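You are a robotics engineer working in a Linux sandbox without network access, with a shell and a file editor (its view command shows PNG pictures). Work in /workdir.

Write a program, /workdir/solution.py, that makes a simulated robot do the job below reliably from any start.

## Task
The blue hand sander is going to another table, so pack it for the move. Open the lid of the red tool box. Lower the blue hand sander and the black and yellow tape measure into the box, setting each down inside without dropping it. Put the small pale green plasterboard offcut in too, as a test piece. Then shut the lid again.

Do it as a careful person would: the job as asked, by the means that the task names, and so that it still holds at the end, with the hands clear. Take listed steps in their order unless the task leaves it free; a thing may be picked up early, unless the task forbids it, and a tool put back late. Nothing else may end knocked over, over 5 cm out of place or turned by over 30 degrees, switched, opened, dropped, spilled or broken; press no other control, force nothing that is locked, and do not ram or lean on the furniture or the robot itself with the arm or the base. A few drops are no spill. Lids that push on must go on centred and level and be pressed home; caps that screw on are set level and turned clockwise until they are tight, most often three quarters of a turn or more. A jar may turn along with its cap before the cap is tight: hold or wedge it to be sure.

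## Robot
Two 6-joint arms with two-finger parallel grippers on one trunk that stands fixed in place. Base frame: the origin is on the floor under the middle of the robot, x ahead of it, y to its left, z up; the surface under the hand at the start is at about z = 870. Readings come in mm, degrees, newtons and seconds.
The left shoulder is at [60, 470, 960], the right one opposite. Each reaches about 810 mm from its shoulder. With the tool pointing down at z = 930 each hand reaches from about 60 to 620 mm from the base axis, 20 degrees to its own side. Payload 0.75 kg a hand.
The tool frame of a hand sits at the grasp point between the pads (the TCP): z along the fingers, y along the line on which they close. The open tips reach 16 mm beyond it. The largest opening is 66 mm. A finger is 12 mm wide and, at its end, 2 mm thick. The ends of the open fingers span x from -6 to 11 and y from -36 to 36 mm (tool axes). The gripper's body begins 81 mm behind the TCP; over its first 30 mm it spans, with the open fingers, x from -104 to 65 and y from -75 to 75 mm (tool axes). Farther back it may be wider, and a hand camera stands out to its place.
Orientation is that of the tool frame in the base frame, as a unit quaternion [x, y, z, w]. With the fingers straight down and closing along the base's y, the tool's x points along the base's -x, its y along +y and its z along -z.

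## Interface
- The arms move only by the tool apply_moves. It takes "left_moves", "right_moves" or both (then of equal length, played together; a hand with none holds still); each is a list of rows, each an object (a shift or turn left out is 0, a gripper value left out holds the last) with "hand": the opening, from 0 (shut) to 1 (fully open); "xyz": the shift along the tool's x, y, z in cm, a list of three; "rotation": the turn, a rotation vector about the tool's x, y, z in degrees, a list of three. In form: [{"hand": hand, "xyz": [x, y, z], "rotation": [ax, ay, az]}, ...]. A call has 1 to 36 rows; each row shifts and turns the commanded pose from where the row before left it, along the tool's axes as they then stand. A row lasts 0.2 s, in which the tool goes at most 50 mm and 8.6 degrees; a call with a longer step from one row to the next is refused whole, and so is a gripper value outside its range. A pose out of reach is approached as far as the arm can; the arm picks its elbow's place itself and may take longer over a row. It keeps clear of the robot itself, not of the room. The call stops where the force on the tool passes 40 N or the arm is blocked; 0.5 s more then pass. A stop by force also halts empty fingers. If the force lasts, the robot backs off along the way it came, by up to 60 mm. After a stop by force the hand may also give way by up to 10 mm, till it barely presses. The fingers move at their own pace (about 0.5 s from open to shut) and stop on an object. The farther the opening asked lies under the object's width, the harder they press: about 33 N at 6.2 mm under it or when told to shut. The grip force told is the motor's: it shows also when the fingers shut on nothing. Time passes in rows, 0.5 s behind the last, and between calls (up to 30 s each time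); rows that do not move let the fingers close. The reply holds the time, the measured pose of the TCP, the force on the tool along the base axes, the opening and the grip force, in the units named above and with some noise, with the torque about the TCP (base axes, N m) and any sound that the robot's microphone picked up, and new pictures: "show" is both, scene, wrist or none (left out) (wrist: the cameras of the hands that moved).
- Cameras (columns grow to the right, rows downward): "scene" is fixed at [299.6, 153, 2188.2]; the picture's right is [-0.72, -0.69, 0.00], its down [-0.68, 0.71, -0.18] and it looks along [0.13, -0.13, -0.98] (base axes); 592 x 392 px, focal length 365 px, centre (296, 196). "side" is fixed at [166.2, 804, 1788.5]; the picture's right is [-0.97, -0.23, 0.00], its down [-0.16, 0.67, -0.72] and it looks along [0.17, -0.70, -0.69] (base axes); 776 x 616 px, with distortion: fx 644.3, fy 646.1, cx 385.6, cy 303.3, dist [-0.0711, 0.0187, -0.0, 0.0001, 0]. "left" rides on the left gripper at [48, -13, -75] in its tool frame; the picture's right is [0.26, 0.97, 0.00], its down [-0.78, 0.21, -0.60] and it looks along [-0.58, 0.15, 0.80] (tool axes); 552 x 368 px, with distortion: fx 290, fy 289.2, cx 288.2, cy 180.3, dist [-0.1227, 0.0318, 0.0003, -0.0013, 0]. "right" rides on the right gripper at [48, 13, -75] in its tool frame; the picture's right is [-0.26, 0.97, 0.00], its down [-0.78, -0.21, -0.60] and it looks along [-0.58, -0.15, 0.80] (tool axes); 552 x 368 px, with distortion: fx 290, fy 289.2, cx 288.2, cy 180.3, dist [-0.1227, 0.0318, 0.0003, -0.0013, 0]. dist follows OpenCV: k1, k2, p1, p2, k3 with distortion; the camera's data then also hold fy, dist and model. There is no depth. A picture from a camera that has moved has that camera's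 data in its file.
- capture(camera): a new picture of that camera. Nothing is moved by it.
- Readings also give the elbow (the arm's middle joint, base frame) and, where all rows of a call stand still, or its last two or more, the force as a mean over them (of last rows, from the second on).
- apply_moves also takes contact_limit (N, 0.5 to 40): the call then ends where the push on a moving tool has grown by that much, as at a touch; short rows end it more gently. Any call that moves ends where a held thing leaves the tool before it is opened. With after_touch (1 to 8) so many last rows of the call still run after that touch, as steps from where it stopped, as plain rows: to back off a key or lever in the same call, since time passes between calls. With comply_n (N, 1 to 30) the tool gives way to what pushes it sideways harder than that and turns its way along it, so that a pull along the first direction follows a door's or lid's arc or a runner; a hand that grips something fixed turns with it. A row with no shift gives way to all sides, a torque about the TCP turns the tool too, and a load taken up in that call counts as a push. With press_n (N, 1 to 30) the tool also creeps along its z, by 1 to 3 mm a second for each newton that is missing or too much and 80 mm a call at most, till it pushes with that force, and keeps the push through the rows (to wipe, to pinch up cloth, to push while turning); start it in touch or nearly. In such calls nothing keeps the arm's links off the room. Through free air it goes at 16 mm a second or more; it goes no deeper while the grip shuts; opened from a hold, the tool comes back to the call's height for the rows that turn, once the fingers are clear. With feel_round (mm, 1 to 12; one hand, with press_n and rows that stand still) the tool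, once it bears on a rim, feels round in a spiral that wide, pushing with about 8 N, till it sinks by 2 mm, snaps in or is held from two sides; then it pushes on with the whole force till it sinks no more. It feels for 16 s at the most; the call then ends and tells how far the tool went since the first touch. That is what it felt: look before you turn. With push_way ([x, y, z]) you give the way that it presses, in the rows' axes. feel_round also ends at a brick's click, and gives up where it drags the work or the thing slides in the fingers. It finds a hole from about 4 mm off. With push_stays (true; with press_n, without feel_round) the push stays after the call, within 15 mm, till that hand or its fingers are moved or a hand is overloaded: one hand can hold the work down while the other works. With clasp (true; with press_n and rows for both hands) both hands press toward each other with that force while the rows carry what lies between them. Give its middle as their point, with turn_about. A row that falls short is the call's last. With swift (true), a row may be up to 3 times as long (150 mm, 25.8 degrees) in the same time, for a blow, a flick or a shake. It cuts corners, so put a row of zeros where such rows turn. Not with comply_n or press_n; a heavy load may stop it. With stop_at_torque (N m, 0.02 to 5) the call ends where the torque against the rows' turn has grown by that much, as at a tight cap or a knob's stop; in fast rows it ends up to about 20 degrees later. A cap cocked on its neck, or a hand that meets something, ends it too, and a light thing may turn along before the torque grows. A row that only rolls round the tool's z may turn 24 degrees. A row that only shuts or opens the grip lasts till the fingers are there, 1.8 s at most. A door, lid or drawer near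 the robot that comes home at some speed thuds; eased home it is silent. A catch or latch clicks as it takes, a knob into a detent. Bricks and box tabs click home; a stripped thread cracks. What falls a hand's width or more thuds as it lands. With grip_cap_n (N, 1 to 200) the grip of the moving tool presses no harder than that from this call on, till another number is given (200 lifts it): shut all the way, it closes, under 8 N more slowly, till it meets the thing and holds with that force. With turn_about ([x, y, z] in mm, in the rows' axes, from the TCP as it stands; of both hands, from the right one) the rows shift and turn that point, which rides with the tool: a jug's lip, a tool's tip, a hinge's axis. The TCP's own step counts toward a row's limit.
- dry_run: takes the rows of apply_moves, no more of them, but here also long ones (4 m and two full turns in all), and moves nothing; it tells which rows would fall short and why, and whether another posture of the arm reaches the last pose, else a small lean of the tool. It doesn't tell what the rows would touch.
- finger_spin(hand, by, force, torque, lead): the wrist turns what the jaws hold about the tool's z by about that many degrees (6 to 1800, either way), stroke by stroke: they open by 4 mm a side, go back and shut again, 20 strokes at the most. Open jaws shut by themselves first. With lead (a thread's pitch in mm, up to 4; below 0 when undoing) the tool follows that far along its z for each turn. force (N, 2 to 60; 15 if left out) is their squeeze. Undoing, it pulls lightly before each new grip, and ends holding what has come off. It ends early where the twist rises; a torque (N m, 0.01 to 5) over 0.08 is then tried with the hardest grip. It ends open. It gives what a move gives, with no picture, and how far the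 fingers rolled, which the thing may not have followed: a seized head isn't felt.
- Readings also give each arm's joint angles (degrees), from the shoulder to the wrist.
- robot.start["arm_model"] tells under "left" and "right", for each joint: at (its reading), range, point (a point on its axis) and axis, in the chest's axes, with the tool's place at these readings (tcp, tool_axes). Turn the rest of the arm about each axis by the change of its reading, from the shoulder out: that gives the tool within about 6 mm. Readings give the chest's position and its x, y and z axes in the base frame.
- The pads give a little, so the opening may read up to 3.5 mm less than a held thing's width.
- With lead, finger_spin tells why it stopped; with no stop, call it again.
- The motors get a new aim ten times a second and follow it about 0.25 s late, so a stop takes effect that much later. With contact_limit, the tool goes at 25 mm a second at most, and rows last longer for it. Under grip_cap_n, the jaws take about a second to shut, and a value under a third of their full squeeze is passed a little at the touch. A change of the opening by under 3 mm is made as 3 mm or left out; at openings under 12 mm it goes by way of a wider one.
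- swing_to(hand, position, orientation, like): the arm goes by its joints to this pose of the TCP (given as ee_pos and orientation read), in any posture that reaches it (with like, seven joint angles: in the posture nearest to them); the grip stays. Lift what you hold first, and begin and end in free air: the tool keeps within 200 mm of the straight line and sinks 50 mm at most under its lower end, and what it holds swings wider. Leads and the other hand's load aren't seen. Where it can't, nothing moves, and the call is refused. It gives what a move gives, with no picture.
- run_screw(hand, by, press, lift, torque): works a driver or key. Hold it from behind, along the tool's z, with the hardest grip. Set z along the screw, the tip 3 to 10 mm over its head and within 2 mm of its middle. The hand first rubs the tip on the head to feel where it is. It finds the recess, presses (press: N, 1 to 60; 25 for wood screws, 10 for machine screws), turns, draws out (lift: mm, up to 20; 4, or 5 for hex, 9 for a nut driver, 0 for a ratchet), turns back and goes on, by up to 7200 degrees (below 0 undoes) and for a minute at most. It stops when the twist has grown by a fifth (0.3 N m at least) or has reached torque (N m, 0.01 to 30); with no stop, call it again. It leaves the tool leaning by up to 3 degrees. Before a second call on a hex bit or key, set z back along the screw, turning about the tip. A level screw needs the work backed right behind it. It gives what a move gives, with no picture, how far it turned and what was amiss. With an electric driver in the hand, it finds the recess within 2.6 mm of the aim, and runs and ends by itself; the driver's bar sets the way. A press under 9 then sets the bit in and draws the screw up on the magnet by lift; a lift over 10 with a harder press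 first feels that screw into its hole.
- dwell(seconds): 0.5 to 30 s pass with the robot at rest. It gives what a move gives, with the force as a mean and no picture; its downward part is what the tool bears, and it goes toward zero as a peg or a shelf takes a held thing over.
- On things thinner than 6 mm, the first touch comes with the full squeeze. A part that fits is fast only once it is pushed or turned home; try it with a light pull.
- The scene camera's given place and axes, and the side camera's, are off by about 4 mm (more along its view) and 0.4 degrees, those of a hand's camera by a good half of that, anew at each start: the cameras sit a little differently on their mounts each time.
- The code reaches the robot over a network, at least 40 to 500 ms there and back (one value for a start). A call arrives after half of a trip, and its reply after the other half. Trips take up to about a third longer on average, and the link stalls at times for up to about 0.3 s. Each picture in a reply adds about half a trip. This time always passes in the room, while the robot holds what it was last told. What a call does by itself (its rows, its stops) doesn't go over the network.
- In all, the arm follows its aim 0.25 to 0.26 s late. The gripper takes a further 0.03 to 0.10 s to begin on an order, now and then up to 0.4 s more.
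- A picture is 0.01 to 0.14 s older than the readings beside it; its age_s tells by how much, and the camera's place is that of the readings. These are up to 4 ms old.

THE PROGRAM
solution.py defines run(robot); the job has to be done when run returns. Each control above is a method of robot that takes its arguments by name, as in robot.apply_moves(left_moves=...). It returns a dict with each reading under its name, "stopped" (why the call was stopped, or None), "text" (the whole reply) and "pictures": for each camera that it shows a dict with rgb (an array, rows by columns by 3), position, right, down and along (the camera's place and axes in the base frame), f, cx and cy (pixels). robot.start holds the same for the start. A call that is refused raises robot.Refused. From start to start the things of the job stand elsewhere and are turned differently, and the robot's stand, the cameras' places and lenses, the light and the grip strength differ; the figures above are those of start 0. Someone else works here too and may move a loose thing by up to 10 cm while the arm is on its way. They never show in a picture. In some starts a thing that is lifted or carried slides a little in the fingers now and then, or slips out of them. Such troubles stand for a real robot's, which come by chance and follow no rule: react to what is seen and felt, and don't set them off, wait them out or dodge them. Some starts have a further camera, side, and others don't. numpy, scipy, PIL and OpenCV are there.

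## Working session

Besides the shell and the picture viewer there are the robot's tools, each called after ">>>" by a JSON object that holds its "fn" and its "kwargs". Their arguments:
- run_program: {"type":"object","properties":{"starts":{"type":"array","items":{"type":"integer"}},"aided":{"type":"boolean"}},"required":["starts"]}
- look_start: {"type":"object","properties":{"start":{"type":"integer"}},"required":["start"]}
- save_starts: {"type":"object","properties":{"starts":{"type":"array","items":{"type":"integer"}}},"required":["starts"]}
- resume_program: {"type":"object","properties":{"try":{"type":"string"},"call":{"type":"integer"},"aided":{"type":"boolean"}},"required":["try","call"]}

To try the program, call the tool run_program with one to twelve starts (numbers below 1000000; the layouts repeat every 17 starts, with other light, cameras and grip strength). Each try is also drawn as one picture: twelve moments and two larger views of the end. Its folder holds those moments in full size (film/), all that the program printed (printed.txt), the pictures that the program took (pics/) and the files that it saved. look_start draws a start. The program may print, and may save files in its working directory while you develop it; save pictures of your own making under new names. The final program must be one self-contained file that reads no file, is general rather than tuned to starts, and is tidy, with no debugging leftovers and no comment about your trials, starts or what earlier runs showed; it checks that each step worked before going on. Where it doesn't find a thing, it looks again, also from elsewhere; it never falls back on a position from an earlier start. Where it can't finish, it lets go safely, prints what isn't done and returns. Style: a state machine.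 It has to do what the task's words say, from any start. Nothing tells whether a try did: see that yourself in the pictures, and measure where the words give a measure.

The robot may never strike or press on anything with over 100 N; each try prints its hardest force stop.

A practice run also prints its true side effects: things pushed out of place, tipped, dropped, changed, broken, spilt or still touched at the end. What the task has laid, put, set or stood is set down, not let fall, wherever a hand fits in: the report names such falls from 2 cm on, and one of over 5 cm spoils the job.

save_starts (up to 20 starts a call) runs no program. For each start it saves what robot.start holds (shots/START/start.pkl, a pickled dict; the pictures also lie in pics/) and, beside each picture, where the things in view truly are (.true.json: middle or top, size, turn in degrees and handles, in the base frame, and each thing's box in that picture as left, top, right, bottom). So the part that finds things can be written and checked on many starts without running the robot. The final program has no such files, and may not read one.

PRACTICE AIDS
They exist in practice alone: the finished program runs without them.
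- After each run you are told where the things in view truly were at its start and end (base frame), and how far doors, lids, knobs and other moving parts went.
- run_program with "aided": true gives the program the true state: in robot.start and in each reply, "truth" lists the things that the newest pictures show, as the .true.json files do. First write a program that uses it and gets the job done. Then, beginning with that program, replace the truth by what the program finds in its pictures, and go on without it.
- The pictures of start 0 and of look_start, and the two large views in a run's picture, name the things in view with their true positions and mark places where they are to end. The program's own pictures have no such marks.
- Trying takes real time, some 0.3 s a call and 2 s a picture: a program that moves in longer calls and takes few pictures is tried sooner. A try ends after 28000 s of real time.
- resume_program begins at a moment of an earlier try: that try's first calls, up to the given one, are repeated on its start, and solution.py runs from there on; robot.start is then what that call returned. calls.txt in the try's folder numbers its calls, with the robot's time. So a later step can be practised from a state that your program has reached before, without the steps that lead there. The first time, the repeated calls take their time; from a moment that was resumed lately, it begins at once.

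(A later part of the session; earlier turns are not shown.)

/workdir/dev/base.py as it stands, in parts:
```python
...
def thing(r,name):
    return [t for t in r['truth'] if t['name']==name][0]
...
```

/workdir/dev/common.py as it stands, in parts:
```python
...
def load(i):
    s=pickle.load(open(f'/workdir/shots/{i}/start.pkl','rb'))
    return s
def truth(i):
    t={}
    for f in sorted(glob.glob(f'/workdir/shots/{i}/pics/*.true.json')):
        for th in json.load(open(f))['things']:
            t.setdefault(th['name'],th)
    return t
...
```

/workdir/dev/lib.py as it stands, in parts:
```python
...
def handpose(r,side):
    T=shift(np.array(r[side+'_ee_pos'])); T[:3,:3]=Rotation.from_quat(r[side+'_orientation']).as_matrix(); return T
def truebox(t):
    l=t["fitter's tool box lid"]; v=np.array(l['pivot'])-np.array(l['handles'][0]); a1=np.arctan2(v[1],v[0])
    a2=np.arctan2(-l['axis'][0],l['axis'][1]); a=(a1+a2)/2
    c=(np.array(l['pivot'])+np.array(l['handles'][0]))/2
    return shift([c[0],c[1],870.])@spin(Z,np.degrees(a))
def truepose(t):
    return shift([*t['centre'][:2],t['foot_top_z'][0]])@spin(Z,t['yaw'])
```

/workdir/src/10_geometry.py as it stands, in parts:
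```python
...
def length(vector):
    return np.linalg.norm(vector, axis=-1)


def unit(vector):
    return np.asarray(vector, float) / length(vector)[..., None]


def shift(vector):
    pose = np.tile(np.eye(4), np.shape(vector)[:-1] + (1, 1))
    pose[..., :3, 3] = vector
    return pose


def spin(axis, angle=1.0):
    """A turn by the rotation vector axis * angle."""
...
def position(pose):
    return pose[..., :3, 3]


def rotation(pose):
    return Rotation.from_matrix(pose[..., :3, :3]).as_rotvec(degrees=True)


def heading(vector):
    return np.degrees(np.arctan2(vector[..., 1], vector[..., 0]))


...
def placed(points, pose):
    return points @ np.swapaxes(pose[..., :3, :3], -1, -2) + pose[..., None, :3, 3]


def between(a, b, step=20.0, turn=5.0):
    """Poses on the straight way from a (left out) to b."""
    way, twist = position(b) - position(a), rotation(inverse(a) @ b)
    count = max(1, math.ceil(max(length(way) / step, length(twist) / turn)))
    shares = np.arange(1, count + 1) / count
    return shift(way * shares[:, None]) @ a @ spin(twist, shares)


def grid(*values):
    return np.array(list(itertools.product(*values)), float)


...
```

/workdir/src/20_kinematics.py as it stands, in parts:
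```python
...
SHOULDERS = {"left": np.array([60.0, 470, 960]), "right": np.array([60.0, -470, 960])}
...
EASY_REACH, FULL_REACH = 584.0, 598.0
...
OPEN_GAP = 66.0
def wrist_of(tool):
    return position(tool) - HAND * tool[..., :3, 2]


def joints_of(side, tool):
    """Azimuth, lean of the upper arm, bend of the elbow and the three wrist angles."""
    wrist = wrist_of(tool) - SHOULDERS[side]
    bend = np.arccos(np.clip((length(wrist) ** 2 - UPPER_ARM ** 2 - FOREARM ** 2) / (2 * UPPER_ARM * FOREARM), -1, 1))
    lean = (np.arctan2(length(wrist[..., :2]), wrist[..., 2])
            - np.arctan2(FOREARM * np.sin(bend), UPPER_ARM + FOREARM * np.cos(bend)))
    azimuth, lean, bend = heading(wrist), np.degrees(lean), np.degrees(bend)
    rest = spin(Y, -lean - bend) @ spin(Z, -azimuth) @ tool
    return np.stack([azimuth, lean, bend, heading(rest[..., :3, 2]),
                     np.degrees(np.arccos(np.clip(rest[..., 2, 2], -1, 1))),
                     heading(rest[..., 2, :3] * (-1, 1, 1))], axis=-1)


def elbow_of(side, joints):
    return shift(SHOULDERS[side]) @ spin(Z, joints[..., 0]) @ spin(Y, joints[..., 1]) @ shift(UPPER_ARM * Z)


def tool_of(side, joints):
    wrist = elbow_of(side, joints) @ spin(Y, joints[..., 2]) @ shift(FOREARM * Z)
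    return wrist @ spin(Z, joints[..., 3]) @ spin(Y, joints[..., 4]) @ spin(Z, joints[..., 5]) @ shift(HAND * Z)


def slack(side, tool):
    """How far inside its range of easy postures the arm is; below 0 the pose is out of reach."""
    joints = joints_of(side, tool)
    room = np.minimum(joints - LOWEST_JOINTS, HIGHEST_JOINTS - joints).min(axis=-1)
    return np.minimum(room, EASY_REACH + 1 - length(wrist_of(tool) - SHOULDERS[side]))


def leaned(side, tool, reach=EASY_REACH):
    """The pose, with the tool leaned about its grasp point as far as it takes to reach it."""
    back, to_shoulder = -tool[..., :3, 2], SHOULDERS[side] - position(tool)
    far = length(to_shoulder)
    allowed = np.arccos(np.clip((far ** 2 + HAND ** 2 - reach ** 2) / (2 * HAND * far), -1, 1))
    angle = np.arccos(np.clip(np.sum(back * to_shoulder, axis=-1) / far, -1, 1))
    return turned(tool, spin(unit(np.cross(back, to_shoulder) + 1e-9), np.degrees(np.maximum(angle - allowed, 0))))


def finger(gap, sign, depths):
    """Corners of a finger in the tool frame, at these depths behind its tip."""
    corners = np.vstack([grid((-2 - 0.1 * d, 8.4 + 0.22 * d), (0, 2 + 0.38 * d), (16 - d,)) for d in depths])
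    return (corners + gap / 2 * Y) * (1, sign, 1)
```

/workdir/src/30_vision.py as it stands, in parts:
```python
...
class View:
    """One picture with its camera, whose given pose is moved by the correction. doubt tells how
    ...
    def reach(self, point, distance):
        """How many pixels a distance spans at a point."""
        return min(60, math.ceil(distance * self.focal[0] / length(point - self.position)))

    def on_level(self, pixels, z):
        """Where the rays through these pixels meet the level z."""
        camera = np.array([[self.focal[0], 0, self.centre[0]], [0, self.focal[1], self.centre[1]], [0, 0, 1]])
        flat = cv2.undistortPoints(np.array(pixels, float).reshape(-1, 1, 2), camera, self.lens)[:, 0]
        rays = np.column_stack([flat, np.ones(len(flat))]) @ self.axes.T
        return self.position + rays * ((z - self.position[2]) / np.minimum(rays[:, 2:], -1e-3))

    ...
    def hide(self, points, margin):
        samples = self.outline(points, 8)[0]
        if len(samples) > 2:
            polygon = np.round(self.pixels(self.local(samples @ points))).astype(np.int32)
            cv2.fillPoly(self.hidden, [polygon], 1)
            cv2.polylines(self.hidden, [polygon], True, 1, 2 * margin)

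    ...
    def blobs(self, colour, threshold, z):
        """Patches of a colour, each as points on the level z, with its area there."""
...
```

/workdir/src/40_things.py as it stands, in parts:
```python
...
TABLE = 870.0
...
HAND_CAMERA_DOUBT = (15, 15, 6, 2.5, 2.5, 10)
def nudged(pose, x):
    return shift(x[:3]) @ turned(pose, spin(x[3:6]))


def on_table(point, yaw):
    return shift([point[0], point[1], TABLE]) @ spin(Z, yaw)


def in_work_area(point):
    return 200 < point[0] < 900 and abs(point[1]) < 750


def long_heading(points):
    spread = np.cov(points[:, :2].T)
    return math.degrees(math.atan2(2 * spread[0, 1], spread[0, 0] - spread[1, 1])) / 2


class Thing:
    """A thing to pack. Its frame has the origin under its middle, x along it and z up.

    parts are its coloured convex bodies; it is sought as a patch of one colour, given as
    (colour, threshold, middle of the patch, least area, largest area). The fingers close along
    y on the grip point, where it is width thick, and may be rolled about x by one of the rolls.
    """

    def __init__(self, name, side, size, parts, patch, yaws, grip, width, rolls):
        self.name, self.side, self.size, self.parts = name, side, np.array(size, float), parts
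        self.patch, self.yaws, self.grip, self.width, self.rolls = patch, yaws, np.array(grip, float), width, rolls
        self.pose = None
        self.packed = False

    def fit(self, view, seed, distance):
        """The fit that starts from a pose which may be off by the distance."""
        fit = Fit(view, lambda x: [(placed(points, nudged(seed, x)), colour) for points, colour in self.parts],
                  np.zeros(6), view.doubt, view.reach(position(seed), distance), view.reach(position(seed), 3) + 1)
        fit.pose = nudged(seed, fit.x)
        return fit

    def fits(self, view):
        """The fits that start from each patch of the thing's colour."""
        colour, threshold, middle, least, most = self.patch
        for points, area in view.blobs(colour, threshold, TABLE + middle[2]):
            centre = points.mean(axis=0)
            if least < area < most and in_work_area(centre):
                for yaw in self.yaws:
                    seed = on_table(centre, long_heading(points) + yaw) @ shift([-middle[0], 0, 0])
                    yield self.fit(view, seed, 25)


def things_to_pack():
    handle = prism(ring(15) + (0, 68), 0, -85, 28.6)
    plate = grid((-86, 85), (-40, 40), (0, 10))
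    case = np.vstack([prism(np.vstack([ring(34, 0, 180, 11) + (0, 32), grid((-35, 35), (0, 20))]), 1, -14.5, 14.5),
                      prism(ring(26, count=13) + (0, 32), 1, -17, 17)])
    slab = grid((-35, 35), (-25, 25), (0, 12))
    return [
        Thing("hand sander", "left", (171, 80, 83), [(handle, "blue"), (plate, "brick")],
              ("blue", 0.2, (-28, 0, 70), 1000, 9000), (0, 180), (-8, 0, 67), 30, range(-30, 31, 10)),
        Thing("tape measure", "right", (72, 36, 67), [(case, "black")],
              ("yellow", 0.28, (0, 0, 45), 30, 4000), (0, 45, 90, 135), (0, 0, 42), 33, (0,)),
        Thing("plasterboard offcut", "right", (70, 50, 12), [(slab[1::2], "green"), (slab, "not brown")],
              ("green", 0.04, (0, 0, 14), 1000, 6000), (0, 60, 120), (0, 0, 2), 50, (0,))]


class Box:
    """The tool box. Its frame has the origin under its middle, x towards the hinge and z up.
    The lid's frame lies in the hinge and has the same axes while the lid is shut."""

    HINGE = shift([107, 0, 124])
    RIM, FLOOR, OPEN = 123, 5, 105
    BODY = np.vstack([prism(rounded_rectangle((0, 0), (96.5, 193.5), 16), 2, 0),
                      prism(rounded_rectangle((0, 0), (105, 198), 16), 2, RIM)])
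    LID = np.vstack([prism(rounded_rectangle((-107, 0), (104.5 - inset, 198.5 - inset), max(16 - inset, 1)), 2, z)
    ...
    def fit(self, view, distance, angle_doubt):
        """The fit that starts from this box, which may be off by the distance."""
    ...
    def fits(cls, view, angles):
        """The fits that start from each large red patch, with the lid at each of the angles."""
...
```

```bash
cd /workdir; cat > dev/t3.py <<'E'
from lib import *
st,log=pickle.load(open('/workdir/runs/004_start4/log.pkl','rb'))
for tg,side,r in log:
    l=[t for t in r.get('truth',[]) or [] if 'now' in t]
    if not l or not side: continue
    l=l[0]; ax=unit(l['axis']); H=shift(l['pivot'])@spin(Z,heading(ax)-90)
    T=handpose(r,side); L=H@spin(Y,l['now']); e=position(L@shift([-211,0,0]))
    print(tg,side,l['now'],'lidframe',position(inverse(L)@T).round(0),'from edge',(H[:3,:3].T@(position(T)-e)).round(0),'z',(H[:3,:3].T@T[:3,2]).round(2),r[side+'_finger_gap'],r[side+'_wrist_force'])
s=load(0); v=View(s['pictures']['side'],np.eye(4),None)
for base,top in (((472,325),(505,88)),((600,215),(648,40))):
    for z in (0,100,800,900,950,1000,1100): print(z,v.on_level([base],z)[0].round(),v.on_level([top],z)[0].round())
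print(v.on_level([(688,412)],830), v.on_level([(688,412)],780))
sc=View(s['pictures']['scene'],np.eye(4),None)
for z in (0,100,750,800,850,900,950,1000): print(z,sc.on_level([(425,143),(433,332),(548,122),(520,48)],z).round()[:,:2].tolist())
E
cd dev; python3 t3.py
```

```text
B0 left -0.0 lidframe [-273.  260.  134.] from edge [-62. 260. 134.] z [ 0.71  0.01 -0.71] 66.0 [0.5, 12.5, -8.9]
B1 left -0.0 lidframe [-271.  200.   38.] from edge [-60. 200.  38.] z [ 1.  0. -0.] 66.0 [1.1, 1.3, 3.1]
pre0 right -0.0 lidframe [-126.  -86.  165.] from edge [ 85. -86. 165.] z [ 0.24  0.68 -0.7 ] 66.0 [-10.3, -6.7, -6.9]
at right -0.0 lidframe [-108.  -37.   80.] from edge [103. -37.  80.] z [ 0.24  0.68 -0.69] 66.0 [-8.3, -7.6, -1.2]
grip right -0.0 lidframe [-110.  -36.   79.] from edge [101. -36.  79.] z [ 0.24  0.68 -0.69] 23.5 [-6.7, -5.3, 1.3]
lift right 19.9 lidframe [-108.  -36.   79.] from edge [123. -36.  39.] z [-0.07  0.67 -0.74] 23.0 [-22.0, -10.1, -10.3]
B1 left 20.0 lidframe [-274.  195.  -60.] from edge [-79. 195. -35.] z [1.   0.01 0.01] 66.0 [-0.2, 2.8, 2.7]
Bin left 20.1 lidframe [-190.  196.  -31.] from edge [  9. 196. -36.] z [1.   0.02 0.01] 66.0 [-2.2, 8.8, -2.8]
Bup left 20.1 lidframe [-188.  196.  -17.] from edge [ 16. 196. -24.] z [1.   0.02 0.  ] 66.0 [-1.8, 1.7, -7.8]
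grip right 17.2 lidframe [-100.  -38.   88.] from edge [132. -38.  51.] z [-0.06  0.68 -0.74] 65.8 [4.1, 1.6, 5.5]
Aback right 17.5 lidframe [-274. -376.   83.] from edge [ -35. -376.   98.] z [-0.01  0.   -1.  ] 65.8 [12.2, 0.9, 6.9]
Bup left 45.0 lidframe [-179.  191.    7.] from edge [ 28. 191. -18.] z [ 1.    0.01 -0.01] 66.0 [-2.4, -0.3, -9.1]
grip left 46.3 lidframe [-181.  186.    6.] from edge [ 25. 186. -18.] z [ 1.    0.   -0.01] 5.3 [3.0, -3.1, -0.5]
Bup70 left 72.4 lidframe [-177.  188.    3.] from edge [ 13. 188. -32.] z [ 0.97 -0.01 -0.26] 5.3 [-9.3, 18.0, -12.7]
Bup85 left 89.1 lidframe [-177.  189.    1.] from edge [  2. 189. -34.] z [ 0.91 -0.   -0.42] 5.1 [-13.3, 21.5, -17.1]
Bup100 left 104.3 lidframe [-175.  191.   -0.] from edge [ -9. 191. -35.] z [ 0.81  0.02 -0.59] 5.1 [3.9, -3.1, 0.5]
Bup106 left 105.0 lidframe [-174.  191.    1.] from edge [ -9. 191. -36.] z [ 0.8   0.02 -0.6 ] 5.1 [12.2, -12.9, 11.6]
grip left 105.0 lidframe [-174.  192.    0.] from edge [ -9. 192. -36.] z [ 0.8   0.02 -0.6 ] 65.5 [-0.6, 1.1, -1.1]
Bback left 105.0 lidframe [-194.  185.  -67.] from edge [-69. 185.   1.] z [ 0.8   0.03 -0.6 ] 65.5 [11.5, -14.3, 5.7]
Blook left 105.0 lidframe [-138.  192. -245.] from edge [-255.  192.   -7.] z [ 0.2  -0.28 -0.94] 65.5 [12.2, -17.5, 13.2]
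Alook right 105.0 lidframe [-150. -208. -197.] from edge [-206. -208.   -7.] z [-0.    0.09 -1.  ] 65.8 [-13.1, -6.6, -13.8]
0 [ 250. -984.    0.] [  335. -3107.     0.]
100 [ 246. -884.  100.] [  325. -2888.   100.]
800 [ 213. -184.  800.] [  259. -1358.   800.]
900 [208. -84. 900.] [  250. -1139.   900.]
950 [206. -34. 950.] [  245. -1030.   950.]
1000 [ 203.   16. 1000.] [ 240. -920. 1000.]
1100 [ 199.  116. 1100.] [ 231. -702. 1100.]
0 [ -242. -1853.     0.] [ -610. -4190.     0.]
100 [ -219. -1704.   100.] [ -567. -3911.   100.]
800 [ -60. -664.  800.] [ -263. -1956.   800.]
900 [ -37. -516.  900.] [ -219. -1677.   900.]
950 [ -25. -442.  950.] [ -198. -1537.   950.]
1000 [ -14. -367. 1000.] [ -176. -1398.  1000.]
1100 [   9. -219. 1100.] [ -133. -1119.  1100.]
[[-213.53  -22.83  830.  ]] [[-233.34  -65.96  780.  ]]
0 [[235.0, -947.0], [-527.0, -115.0], [-237.0, -1594.0], [207.0, -1884.0]]
100 [[238.0, -896.0], [-489.0, -103.0], [-213.0, -1514.0], [211.0, -1791.0]]
750 [[257.0, -570.0], [-243.0, -23.0], [-53.0, -995.0], [239.0, -1186.0]]
800 [[258.0, -545.0], [-225.0, -17.0], [-41.0, -955.0], [241.0, -1139.0]]
850 [[260.0, -520.0], [-206.0, -11.0], [-29.0, -915.0], [243.0, -1093.0]]
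900 [[261.0, -494.0], [-187.0, -5.0], [-16.0, -876.0], [245.0, -1046.0]]
950 [[263.0, -469.0], [-168.0, 1.0], [-4.0, -836.0], [247.0, -1000.0]]
1000 [[264.0, -444.0], [-149.0, 7.0], [8.0, -796.0], [249.0, -953.0]]
```

```bash
cd /workdir; python3 - <<'E'
s=open('src/20_kinematics.py').read()
s=s.replace('(side, ','(shoulder, ').replace('SHOULDERS[side]','shoulder')
open('src/20_kinematics.py','w').write(s)
s=open('src/40_things.py').read()
s=s.replace('''(colour, threshold, middle of the patch, least area, largest area). The fingers close along
    y on the grip point, where it is width thick, and may be rolled about x by one of the rolls.
''','''(colour, threshold, middle of the patch, least area, largest area), and may lie at any of the
    yaws to that patch. The fingers close along y, where it is width thick, in one of the grasps.
''')
s=s.replace('''    def __init__(self, name, side, size, parts, patch, yaws, grip, width, rolls):
        self.name, self.side, self.size, self.parts = name, side, np.array(size, float), parts
        self.patch, self.yaws, self.grip, self.width, self.rolls = patch, yaws, np.array(grip, float), width, rolls
        self.pose = None
        self.packed = False
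''','''    def __init__(self, name, size, parts, patch, yaws, width, grasps):
        self.name, self.parts, self.patch, self.yaws, self.width, self.grasps = name, parts, patch, yaws, width, grasps
        self.low, self.high = np.array(size) * (-0.5, -0.5, 0), np.array(size) * (0.5, 0.5, 1)
        self.flat = size[2] < 20
        self.pose = None
        self.packed = False

    def corners(self):
        """Points all round its foot and along its top."""
        along = np.linspace(self.low[0], self.high[0], 2 + int(self.high[0] / 15))
        return np.vstack([grid(along, (self.low[1], 0, self.high[1]), (0,)), grid(along, (0,), (self.high[2],))])
''')
s=s.replace('''    def fits(self, view):
        """The fits that start from each patch of the thing's colour."""
        colour, threshold, middle, least, most = self.patch
        for points, area in view.blobs(colour, threshold, TABLE + middle[2]):
            centre = points.mean(axis=0)
            if least < area < most and in_work_area(centre):
                for yaw in self.yaws:
                    seed = on_table(centre, long_heading(points) + yaw) @ shift([-middle[0], 0, 0])
                    yield self.fit(view, seed, 25)
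''','''    def seeds(self, view):
        """Rough poses for each patch of the thing's colour."""
        colour, threshold, middle, least, most = self.patch
        return [on_table(points.mean(axis=0), long_heading(points) + yaw) @ shift([-middle[0], 0, 0])
                for points, area in view.blobs(colour, threshold, TABLE + middle[2])
                if least < area < most and in_work_area(points.mean(axis=0)) for yaw in self.yaws]


def grasps_at(point, beyond, rolls):
    """Tool poses from above, pitched and rolled about a point that lies this far beyond the TCP."""
    roll, pitch, flip = grid(rolls, range(-48, 49, 6), (0, 180)).T
    return shift(point) @ spin(X, roll) @ spin(Y, 180 + pitch) @ spin(Z, flip) @ shift(-beyond * Z)
''')
a=s.index('    return [\n        Thing('); b=s.index('class Box')
s=s[:a]+'''    return [
        Thing("hand sander", (171, 80, 83), [(handle, "blue"), (plate, "brick")],
              ("blue", 0.2, (-28, 0, 70), 1000, 9000), (0, 180), 30, grasps_at((-10, 0, 68), -3, range(-30, 31, 10))),
        Thing("tape measure", (72, 36, 67), [(case, "black")],
              ("yellow", 0.28, (0, 0, 45), 30, 4000), (0, 45, 90, 135), 33, grasps_at((0, 0, 36), 6, (0,))),
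        Thing("plasterboard offcut", (70, 50, 12), [(slab[1::2], "green"), (slab, "not brown")],
              ("green", 0.04, (0, 0, 14), 1000, 6000), (0, 60, 120), 50, grasps_at((0, 0, 3), 13, (0,)))]


'''+s[b:]
open('src/40_things.py','w').write(s)
E
cat > src/50_room.py <<'E'
# ---------------------------------------------------------------------------- planning

LOOK = shift([18, 0, -70])
SAFE_MARGIN, LEAST_MARGIN = 20.0, 5.0
ENTRY_HEIGHT, LIFT_HEIGHT, RELEASE_PLAY, DRAG_GAP = 160, 70, 18, 33
FINGER_BALLS = np.array([(2, 1, 11, 5), (2, 3, -2, 7), (-5, 7, -22, 9), (11, 7, -22, 9),
                         (-13, 11, -45, 11), (20, 11, -45, 11), (-13, 11, -68, 11), (20, 11, -68, 11)], float)
BODY_BALLS = np.vstack([grid((-12, 12), range(-62, 63, 31), (-94,), (13,)), grid((51,), (-13, 13), (-80,), (16,)),
                        [(40, 0, -102, 14), (-80, 0, -122, 29), (-48, 0, -135, 26)],
                        grid((0,), (0,), (-125, -165, -205), (38,))])


class Room:
    """What an arm has to keep clear of, as blocks given by a pose and two opposite corners."""

    def __init__(self, box, blocks):
        lid = box.lid()
        blocks = blocks + [(box.pose, (-112, -200, 0), (-94, 200, Box.RIM)),
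                           (box.pose, (94, -200, 0), (110, 200, Box.RIM)),
                           (box.pose, (-106, -200, 0), (106, -190, Box.RIM)),
                           (box.pose, (-106, 190, 0), (106, 200, Box.RIM)),
                           (lid, (-214, -199, 0), (0, 199, 57)),
                           (lid, (-120, -80, 57), (-94, 80, 87)),
                           (lid, (-222, -148, -25), (-208, 148, 20))]
        self.box = box
        self.blocks = [(inverse(pose), np.add(low, high) / 2, np.subtract(high, low) / 2) for pose, low, high in blocks]

    def distance(self, points):
        nearest = np.full(points.shape[:-1], np.inf)
        for into_block, middle, half in self.blocks:
            outside = np.abs(placed(points, into_block) - middle) - half
            nearest = np.minimum(nearest, length(np.maximum(outside, 0)) + np.minimum(outside.max(axis=-1), 0))
        return nearest

    def clearance(self, shoulder, tools, gap, load=None, floor=None):
        """For each tool pose, the least distance of hand, forearm and load (points in the tool
        frame) from the blocks. The body is to clear the table, or everything the given floor."""
        fingers = np.vstack([(FINGER_BALLS + (0, gap / 2, 0, 0)) * (1, sign, 1, 1) for sign in (1, -1)])
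        balls = np.vstack([BODY_BALLS, fingers])
        wrist = wrist_of(tools)[..., None, :]
        elbow = position(elbow_of(shoulder, joints_of(shoulder, tools)))[..., None, :]
        forearm = wrist + (elbow - wrist) * np.linspace(0.2, 1, 5)[:, None]
        points = [forearm, placed(balls[:, :3], tools)] + ([] if load is None else [placed(load, tools)])
        points = np.concatenate(points, axis=-2)
        radii = np.zeros(points.shape[-2])
        radii[:5 + len(balls)] = np.r_[[36] * 5, balls[:, 3]]
        height = points[..., 2] - radii
        height = height[..., :5 + len(BODY_BALLS)] - TABLE if floor is None else height - floor
        return np.minimum((self.distance(points) - radii).min(axis=-1), height.min(axis=-1))

    def margin(self, shoulder, tools, gap, load=None):
        """The clearance, or something far below zero where a pose is out of reach."""
        return self.clearance(shoulder, tools, gap, load) - 1000 * (slack(shoulder, tools) < 0)


def raised(shoulder, tool, heights):
    """The tool at each of the heights above its pose, leaned where the reach calls for it."""
    return np.stack([leaned(shoulder, shift(height * Z) @ tool) for height in heights])


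def way_in(shoulder, tool):
    return raised(shoulder, tool, range(ENTRY_HEIGHT, 0, -20))


def way_out(shoulder, tool):
    return raised(shoulder, tool @ shift(-35 * Z), range(0, ENTRY_HEIGHT - 30, 20))


def comfort(margin):
    """Rates a margin: each millimetre counts most while there are few, and none once it is ample."""
    return np.where(margin < LEAST_MARGIN, -np.inf, -(SAFE_MARGIN + 8 - np.clip(margin, 0, SAFE_MARGIN + 8)) ** 2 / 12)


def ease(shoulder, tools):
    """Rates postures: upright, well within reach, and with the wrist near its middle."""
    tilt = np.degrees(np.arccos(np.clip(-tools[..., 2, 2], -1, 1)))
    roll = joints_of(shoulder, tools)[..., 5]
    return 0.3 * np.minimum(slack(shoulder, tools), 20) - tilt ** 2 / 250 - np.abs(roll) / 60


def rate_grasps(shoulder, room, thing):
    tools = thing.pose @ thing.grasps
    way = np.stack([tools, tools @ shift(-35 * Z), tools @ LOOK, *raised(shoulder, tools, (35, LIFT_HEIGHT))])
    return comfort(room.margin(shoulder, way, OPEN_GAP).min(axis=0)) + ease(shoulder, tools)


def spots_in_box(room, thing, last):
    """Poses on the box's floor with their ratings; all but the last thing go towards a corner."""
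    x, y, yaw = grid(range(-48, 49, 12), range(-144, 145, 12), range(0, 360, 15)).T
    spots = room.box.pose @ shift(np.column_stack([x, y, x * 0 + Box.FLOOR])) @ spin(Z, yaw)
    free = room.distance(placed(thing.corners(), spots)).min(axis=-1)
    return spots, comfort(free + 6) + (0 if last else 0.2 * np.abs(y) + 0.12 * x)


def spots_on_table(room, thing, side):
    """Poses beside the box with their ratings, which grow with the space around them."""
    x, y, yaw = grid(range(380, 561, 30), range(280, 521, 30), range(0, 360, 30)).T
    spots = shift(np.column_stack([x, y * side, x * 0 + TABLE])) @ spin(Z, yaw)
    free = room.distance(placed(thing.corners(), spots)).min(axis=-1)
    gone = length(position(spots) - position(thing.pose))
    return spots, np.where((free > 40) & (gone > 40), 0.2 * np.minimum(free, 130), -np.inf)


def best_placing(shoulder, room, thing, grasps, grasp_ratings, spots, spot_ratings):
    """The best pair of a grasp and a spot to put the thing down on, or None."""
    ratings = spot_ratings[:, None] + grasp_ratings
    spot, grasp = np.nonzero(np.isfinite(ratings))
    tools = spots[spot] @ grasps[grasp]
    ratings = np.where(slack(shoulder, tools) >= 0, ratings[spot, grasp] + ease(shoulder, tools), -np.inf)
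    best, best_rating = None, -np.inf
    for batch in np.array_split(np.argsort(-ratings), 1 + len(ratings) // 200):
        if not len(batch) or ratings[batch[0]] <= best_rating:
            break
        margin = room.margin(shoulder, tools[batch], thing.width + RELEASE_PLAY)
        hopeful = ratings[batch] + comfort(margin) > best_rating
        batch, margin = batch[hopeful], margin[hopeful]
        if len(batch):
            load = placed(thing.corners(), inverse(grasps[grasp[batch]]))
            entering = room.margin(shoulder, way_in(shoulder, tools[batch]), thing.width, load)
            leaving = room.margin(shoulder, way_out(shoulder, tools[batch]), thing.width + RELEASE_PLAY)
            rating = ratings[batch] + comfort(np.vstack([margin, entering, leaving]).min(axis=0))
            if rating.max() > best_rating:
                choice, best_rating = batch[np.argmax(rating)], rating.max()
                best = grasps[grasp[choice]], spots[spot[choice]]
    return best


def best_drag(shoulder, room, thing):
    """Where to hook the fingertips behind a flat thing (in its frame) and how to pull, or None."""
    middle = position(thing.pose)
    way, tilt, far = grid(heading(shoulder - middle) + np.arange(-45, 46, 15), range(0, 51, 5), range(40, 141, 20)).T
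    along = shift(middle) @ spin(Z, way)
    extent = np.abs((inverse(thing.pose) @ along)[:, :2, 0]) @ thing.high[:2]
    behind = extent + 5 + thing.high[2] * np.tan(np.radians(tilt / 1.5 + 25))
    tools = along @ shift(3 * Z - behind[:, None] * X) @ spin(Y, 180 + tilt) @ spin(Z, 180) @ shift(-13 * Z)
    pulls = along[:, :3, 0] * far[:, None]
    slides = [shift(pulls * share) for share in np.linspace(0, 1, 5)]
    path = [slide @ tools for slide in slides] + [*raised(shoulder, tools, (40,)), look_pose(middle, tools)]
    margin = np.minimum(room.margin(shoulder, np.stack(path), DRAG_GAP).min(axis=0),
                        room.distance(placed(thing.corners(), np.stack(slides[2:]) @ thing.pose)).min(axis=(0, 2)))
    still_far = np.maximum(length((middle + pulls - shoulder)[:, :2]) - 530, 0)
    ratings = comfort(margin) + ease(shoulder, tools) - 0.3 * still_far - 0.02 * np.abs(far - 70)
    best = np.argmax(ratings)
    return (inverse(thing.pose) @ tools[best], pulls[best]) if np.isfinite(ratings[best]) else None


def look_pose(point, tool):
    """The tool, turned as it is, where its camera has a good view of a point."""
    return shift(point - position(tool)) @ tool @ shift(-15 * Z) @ LOOK


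def free_way(shoulder, room, start, goal, gap, load):
    """Tool poses along the shortest way by the joints, over a few raised points, that keeps clear."""
    def detours(tool):
        here = position(tool)
        inward = unit((shoulder - here) * (1, 1, 0))
        points = [shift(pull * inward + max(height - here[2], 0) * Z) @ tool
                  for height, pull in itertools.product(TABLE + np.array([130, 210, 290, 370]), (0, 70, 140))]
        points = [leaned(shoulder, point) for point in points]
        return [[]] + [[joints_of(shoulder, point)] for point in points if slack(shoulder, point) >= 0]

    def effort(joints):
        return np.abs(np.diff(joints, axis=0) * (1.5, 1.5, 1, 0.7, 0.7, 0.6)).max(axis=1)

    ways = [np.array([joints_of(shoulder, start), *first, *second, joints_of(shoulder, goal)])
            for first, second in itertools.product(detours(start), detours(goal))]
    best, least_lack = None, 8.0
    for joints in sorted(ways, key=lambda way: effort(way).sum() + 3 * len(way)):
        steps = [np.linspace(a, b, int(cost / 4) + 2)[1:] for a, b, cost in zip(joints, joints[1:], effort(joints))]
        tools = tool_of(shoulder, np.vstack([joints[:1], *steps]))
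        clearance = room.clearance(shoulder, tools, gap, load, TABLE + 45)
        gone = np.r_[0, np.cumsum(length(np.diff(position(tools), axis=0)))]
        wanted = np.minimum(clearance[0] + 0.15 * gone, clearance[-1] + 0.15 * (gone[-1] - gone))
        lack = np.max(np.minimum(wanted - 3, SAFE_MARGIN + 10) - clearance)
        if lack < least_lack:
            best, least_lack = tools[1:], lack
        if lack <= 0:
            break
    return best


E
cat > src/60_arm.py <<'E'
# ---------------------------------------------------------------------------- driving an arm

class Setback(Exception):
    """A step did not go as planned."""


class Arm:
    """One arm. Its readings are off by errors of the wrist joints and of the shoulder's place,
    which it learns from a look at the box; bias is what it adds to a goal so as to get there."""

    def __init__(self, robot, side):
        self.robot, self.side = robot, side
        self.sign = 1 if side == "left" else -1
        self.shoulder, self.joint_errors = SHOULDERS[side], np.zeros(6)
        self.calibrated = False
        self.read(robot.start)
        self.forget_goal()
        self.home = self.goal

    def read(self, reply):
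        self.reading = shift(reply[f"{self.side}_ee_pos"])
        self.reading[:3, :3] = Rotation.from_quat(reply[f"{self.side}_orientation"]).as_matrix()
        self.gap = reply[f"{self.side}_finger_gap"]
        self.report = reply.get("text", "")

    def forget_goal(self):
        self.command, self.goal, self.bias = self.reading, self.pose(), np.zeros(6)

    def pose(self):
        return tool_of(self.shoulder, joints_of(SHOULDERS[self.side], self.reading) + self.joint_errors)

    def lag(self):
        """How far the hand stays above what it was told."""
        return position(self.reading)[2] - position(self.command)[2]

    def calibrate(self, true_pose):
        """Takes the hand's true pose at the present reading."""
        self.shoulder = SHOULDERS[self.side] + wrist_of(true_pose) - wrist_of(self.reading)
        self.joint_errors = joints_of(self.shoulder, true_pose) - joints_of(SHOULDERS[self.side], self.reading)
        self.goal, self.calibrated = true_pose, True

    def send(self, rows, **options):
        reply = self.robot.apply_moves(**{f"{self.side}_moves": rows}, **options)
        self.read(reply)
        if reply["stopped"] or "out of reach" in self.report:
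            self.forget_goal()
            raise Setback(f"the {self.side} arm stopped short: {reply['stopped'] or 'out of reach'}")

    def move(self, *goals, step=20.0):
        """Goes straight from goal to goal, by at most step millimetres a row."""
        way = [self.goal]
        for goal in goals:
            way.extend(between(way[-1], goal, step, step / 4.5))
        aims = leaned(self.shoulder, nudged(np.array(way[1:]), self.bias), FULL_REACH)
        rows = []
        for command in tool_of(SHOULDERS[self.side], joints_of(self.shoulder, aims) - self.joint_errors):
            for part in between(self.command, command, 45, 8):
                change = inverse(self.command) @ part
                rows.append({"xyz": (position(change) / 10).tolist(), "rotation": rotation(change).tolist()})
                self.command = part
        self.goal = way[-1]
        for first in range(0, len(rows), 36):
            self.send(rows[first:first + 36])

    def settle(self, within=2.5, axes=(1, 1, 1)):
        """Makes up for friction and sag till the hand is at its goal, along the given base axes."""
        for _ in range(4):
            pose = self.pose()
            error = np.r_[(position(self.goal) - position(pose)) * axes, rotation(self.goal @ inverse(pose))]
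            if length(error[:3]) < within and length(error[3:]) < 2:
                return
            self.bias = np.clip(self.bias + 0.9 * error, [-25] * 3 + [-6] * 3, [25] * 3 + [6] * 3)
            self.move(self.goal)

    def land(self, goal, spare=14.0):
        """Comes down to a goal, and on in small steps till the hand or its load rests on something."""
        self.move(shift(spare * Z) @ goal, step=8)
        free = min(self.lag(), 4.0)
        self.settle(axes=(1, 1, 0))
        while self.lag() < free + 4.5:
            if position(self.pose())[2] < position(goal)[2] - 20 or position(self.goal)[2] < position(goal)[2] - 40:
                raise Setback(f"the {self.side} hand found nothing to rest on")
            self.move(shift(-3 * Z) @ self.goal)
        return position(self.pose())[2] - position(goal)[2]

    def grip(self, gap, force=200):
        self.send([{"hand": float(np.clip(gap / OPEN_GAP, 0, 1))}, {}], grip_cap_n=force)

    def view(self):
        picture = self.robot.capture(camera=self.side)["pictures"][self.side]
        view = View(picture, self.pose() @ inverse(self.reading), HAND_CAMERA_DOUBT)
        for sign in (1, -1):
            view.hide(placed(finger(self.gap, sign, range(0, 80, 15)), self.pose()), 12)
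        return view


E
cat > dev/p1.py <<'E'
from lib import *
import time
def blocks(things,skip): return [(t.pose,t.low,t.high) for t in things if t is not skip]
def desc(sh,T): 
    return f"tilt{np.degrees(np.arccos(-T[2,2])):3.0f} q7{joints_of(sh,T)[5]:5.0f} sl{slack(sh,T):3.0f}"
for i in range(17):
    tr=truth(i); box=Box(truebox(tr),105); things=things_to_pack()
    for t in things: t.pose=truepose(tr[t.name])
    print('layout',i)
    for k,t in enumerate(things):
        t0=time.time()
        sh=SHOULDERS['left' if k==0 else 'right']; room=Room(box,blocks(things,t))
        gr=rate_grasps(sh,room,t)
        r=best_placing(sh,room,t,t.grasps,gr,*spots_in_box(room,t,k==2))
        if r is None:
            print('  ',t.name,'NO PLAN',np.isfinite(gr).sum(),f'{time.time()-t0:.1f}s'); continue
        g,spot=r; T=spot@g; P=t.pose@g
        m=min(room.margin(sh,T,t.width+RELEASE_PLAY),room.margin(sh,way_in(sh,T),t.width,placed(t.corners(),inverse(g))).min(),room.margin(sh,way_out(sh,T),t.width+RELEASE_PLAY).min())
        L=inverse(box.pose)@spot; e=way_in(sh,T)[0]
        print('  ',t.name[:6],'pick',desc(sh,P),f'm{room.margin(sh,P,66):3.0f}','| place',position(L)[:2].round(),f'{heading(L[:3,0]):4.0f}',desc(sh,T),f'm{m:3.0f} load{room.distance(placed(t.corners(),spot)).min():3.0f} lean{length(rotation(inverse(T)@e)):3.0f} {time.time()-t0:.1f}s')
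        t.pose=spot
E
cd dev; python3 p1.py
```

```text
layout 0
   hand s pick tilt 21 q7   99 sl 31 m 80 | place [24. 84.]  -90 tilt 21 q7   66 sl 14 m 19 load 20 lean 15 1.5s
   tape m pick tilt 12 q7  -74 sl 44 m 94 | place [  24. -120.]  135 tilt 12 q7  110 sl 28 m 24 load 32 lean  7 0.5s
   plaste pick tilt 18 q7 -141 sl 19 m 82 | place [-36. -60.]  135 tilt 18 q7  100 sl 28 m 11 load 14 lean  0 0.3s
layout 1
   hand s pick tilt 12 q7   24 sl 43 m 86 | place [24. 72.]   90 tilt 12 q7   41 sl 31 m 29 load 30 lean  8 1.3s
   tape m pick tilt 12 q7  -69 sl 37 m 40 | place [ 12. -84.]   45 tilt 12 q7   -4 sl 16 m 28 load 32 lean 14 0.5s
   plasterboard offcut NO PLAN 10 0.5s
layout 2
   hand s pick tilt 21 q7  -42 sl 42 m 34 | place [24. 72.]   90 tilt 21 q7   46 sl 26 m 27 load 30 lean 11 1.1s
   tape m pick tilt 18 q7  -54 sl 39 m 31 | place [  24. -120.]  -45 tilt 18 q7   97 sl 35 m 30 load 32 lean  0 0.3s
   plaste pick tilt 12 q7 -127 sl 23 m 32 | place [-36. -72.]  -30 tilt 12 q7   70 sl 33 m  5 load  6 lean  0 0.5s
layout 3
   hand s pick tilt 12 q7  -34 sl 48 m 29 | place [24. 72.]   90 tilt 12 q7   33 sl 31 m 29 load 30 lean  8 1.0s
   tape m pick tilt 12 q7 -103 sl 41 m 94 | place [  24. -120.]  135 tilt 12 q7   86 sl 24 m 24 load 32 lean 11 0.5s
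   plasterboard offcut NO PLAN 0 0.1s
layout 4
   hand s pick tilt 16 q7  -13 sl 39 m113 | place [12. 72.]  -90 tilt 16 q7   34 sl 14 m 26 load 32 lean 16 1.0s
   tape m pick tilt 12 q7  -31 sl 34 m 94 | place [  24. -120.]  135 tilt 12 q7   86 sl 41 m 24 load 32 lean  0 0.4s
   plasterboard offcut NO PLAN 7 0.5s
layout 5
   hand s pick tilt 26 q7    6 sl 22 m 99 | place [24. 72.]   90 tilt 26 q7   32 sl 17 m 26 load 30 lean 14 1.0s
   tape m pick tilt 12 q7 -132 sl 27 m 45 | place [  24. -120.]  135 tilt 12 q7   75 sl 35 m 24 load 32 lean  0 0.3s
   plasterboard offcut NO PLAN 0 0.1s
layout 6
   hand s pick tilt 18 q7  -24 sl 36 m 42 | place [-12.  72.]  -75 tilt 18 q7   30 sl  8 m 20 load 21 lean 17 0.8s
   tape m pick tilt 12 q7   98 sl 50 m 94 | place [  24. -120.]  -45 tilt 12 q7   85 sl 30 m 24 load 32 lean  4 0.5s
   plasterboard offcut NO PLAN 0 0.1s
layout 7
   hand s pick tilt 16 q7  -90 sl 44 m 83 | place [24. 72.]  -90 tilt 16 q7   34 sl 19 m 24 load 30 lean 15 1.7s
   tape m pick tilt 36 q7    8 sl  4 m  6 | place [  36. -132.]  -45 tilt 36 q7  112 sl 45 m 18 load 20 lean  0 0.2s
   plaste pick tilt 18 q7  146 sl 14 m 82 | place [-36. -72.]  135 tilt 18 q7   73 sl 46 m  6 load 16 lean  0 0.9s
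layout 8
   hand s pick tilt 10 q7   44 sl 43 m111 | place [24. 72.]  -90 tilt 10 q7   28 sl 32 m 30 load 30 lean  7 1.6s
   tape m pick tilt 12 q7   34 sl 40 m 94 | place [  24. -120.]  -45 tilt 12 q7   86 sl 29 m 24 load 32 lean  6 0.4s
   plasterboard offcut NO PLAN 8 0.5s
layout 9
   hand s pick tilt 26 q7  -67 sl 49 m 29 | place [12. 84.]   90 tilt 26 q7   58 sl 16 m 20 load 20 lean 14 1.3s
   tape m pick tilt 12 q7  103 sl 36 m 91 | place [  24. -120.]  -45 tilt 12 q7  108 sl 52 m 24 load 32 lean  0 0.5s
   plasterboard offcut NO PLAN 10 0.9s
layout 10
   hand s pick tilt 16 q7   25 sl 40 m 74 | place [12. 72.]  -90 tilt 16 q7   58 sl 14 m 26 load 32 lean 16 1.0s
   tape m pick tilt 12 q7  -44 sl 37 m 46 | place [  24. -120.]  -45 tilt 12 q7  103 sl 34 m 24 load 32 lean  0 0.3s
   plasterboard offcut NO PLAN 6 0.4s
layout 11
   hand s pick tilt 16 q7   95 sl 45 m100 | place [24. 72.]  -90 tilt 16 q7   40 sl 24 m 25 load 30 lean 13 1.2s
   tape m pick tilt 12 q7  -18 sl 26 m 76 | place [  24. -120.]  -45 tilt 12 q7   94 sl 42 m 24 load 32 lean  0 0.4s
   plasterboard offcut NO PLAN 13 1.1s
layout 12
   hand s pick tilt 10 q7  -74 sl 36 m 66 | place [24. 72.]   90 tilt 10 q7   35 sl 33 m 30 load 30 lean  6 1.2s
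   tape m pick tilt 12 q7  -62 sl 42 m 94 | place [  12. -120.]  135 tilt 12 q7   91 sl 17 m 24 load 32 lean 14 0.5s
   plasterboard offcut NO PLAN 14 0.7s
layout 13
   hand s pick tilt  0 q7  -65 sl 50 m 45 | place [12. 72.]  -90 tiltnan q7   29 sl 27 m 29 load 32 lean 14 1.2s
   tape m pick tilt 12 q7  -74 sl 36 m 94 | place [  24. -120.]  135 tilt 12 q7   91 sl 41 m 24 load 32 lean  0 0.5s
   plasterboard offcut NO PLAN 6 0.5s
layout 14
   hand s pick tilt 10 q7   72 sl 46 m 73 | place [24. 72.]  -90 tilt 10 q7   45 sl 29 m 26 load 30 lean 11 1.3s
   tape m pick tilt 12 q7  -62 sl 46 m 80 | place [  24. -120.]  135 tilt 12 q7  106 sl 36 m 24 load 32 lean  0 0.5s
   plasterboard offcut NO PLAN 9 0.7s
layout 15
   hand s pick tilt 10 q7  -95 sl 35 m 62 | place [24. 72.]  -90 tilt 10 q7   49 sl 32 m 29 load 30 lean  7 1.2s
   tape m pick tilt 12 q7   17 sl 33 m 38 | place [  24. -120.]  135 tilt 12 q7  110 sl 35 m 24 load 32 lean  0 0.3s
   plasterboard offcut NO PLAN 11 0.8s
layout 16
   hand s pick tilt 27 q7  -55 sl 36 m 38 | place [24. 72.]  -90 tilt 27 q7   42 sl 23 m 19 load 30 lean 12 1.1s
   tape m pick tilt 12 q7    1 sl 33 m 94 | place [  24. -120.]  -45 tilt 12 q7   83 sl 31 m 24 load 32 lean  3 0.3s
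   plasterboard offcut NO PLAN 0 0.1s/workdir/dev/p1.py:5: RuntimeWarning: invalid value encountered in arccos
  return f"tilt{np.degrees(np.arccos(-T[2,2])):3.0f} q7{joints_of(sh,T)[5]:5.0f} sl{slack(sh,T):3.0f}"
```

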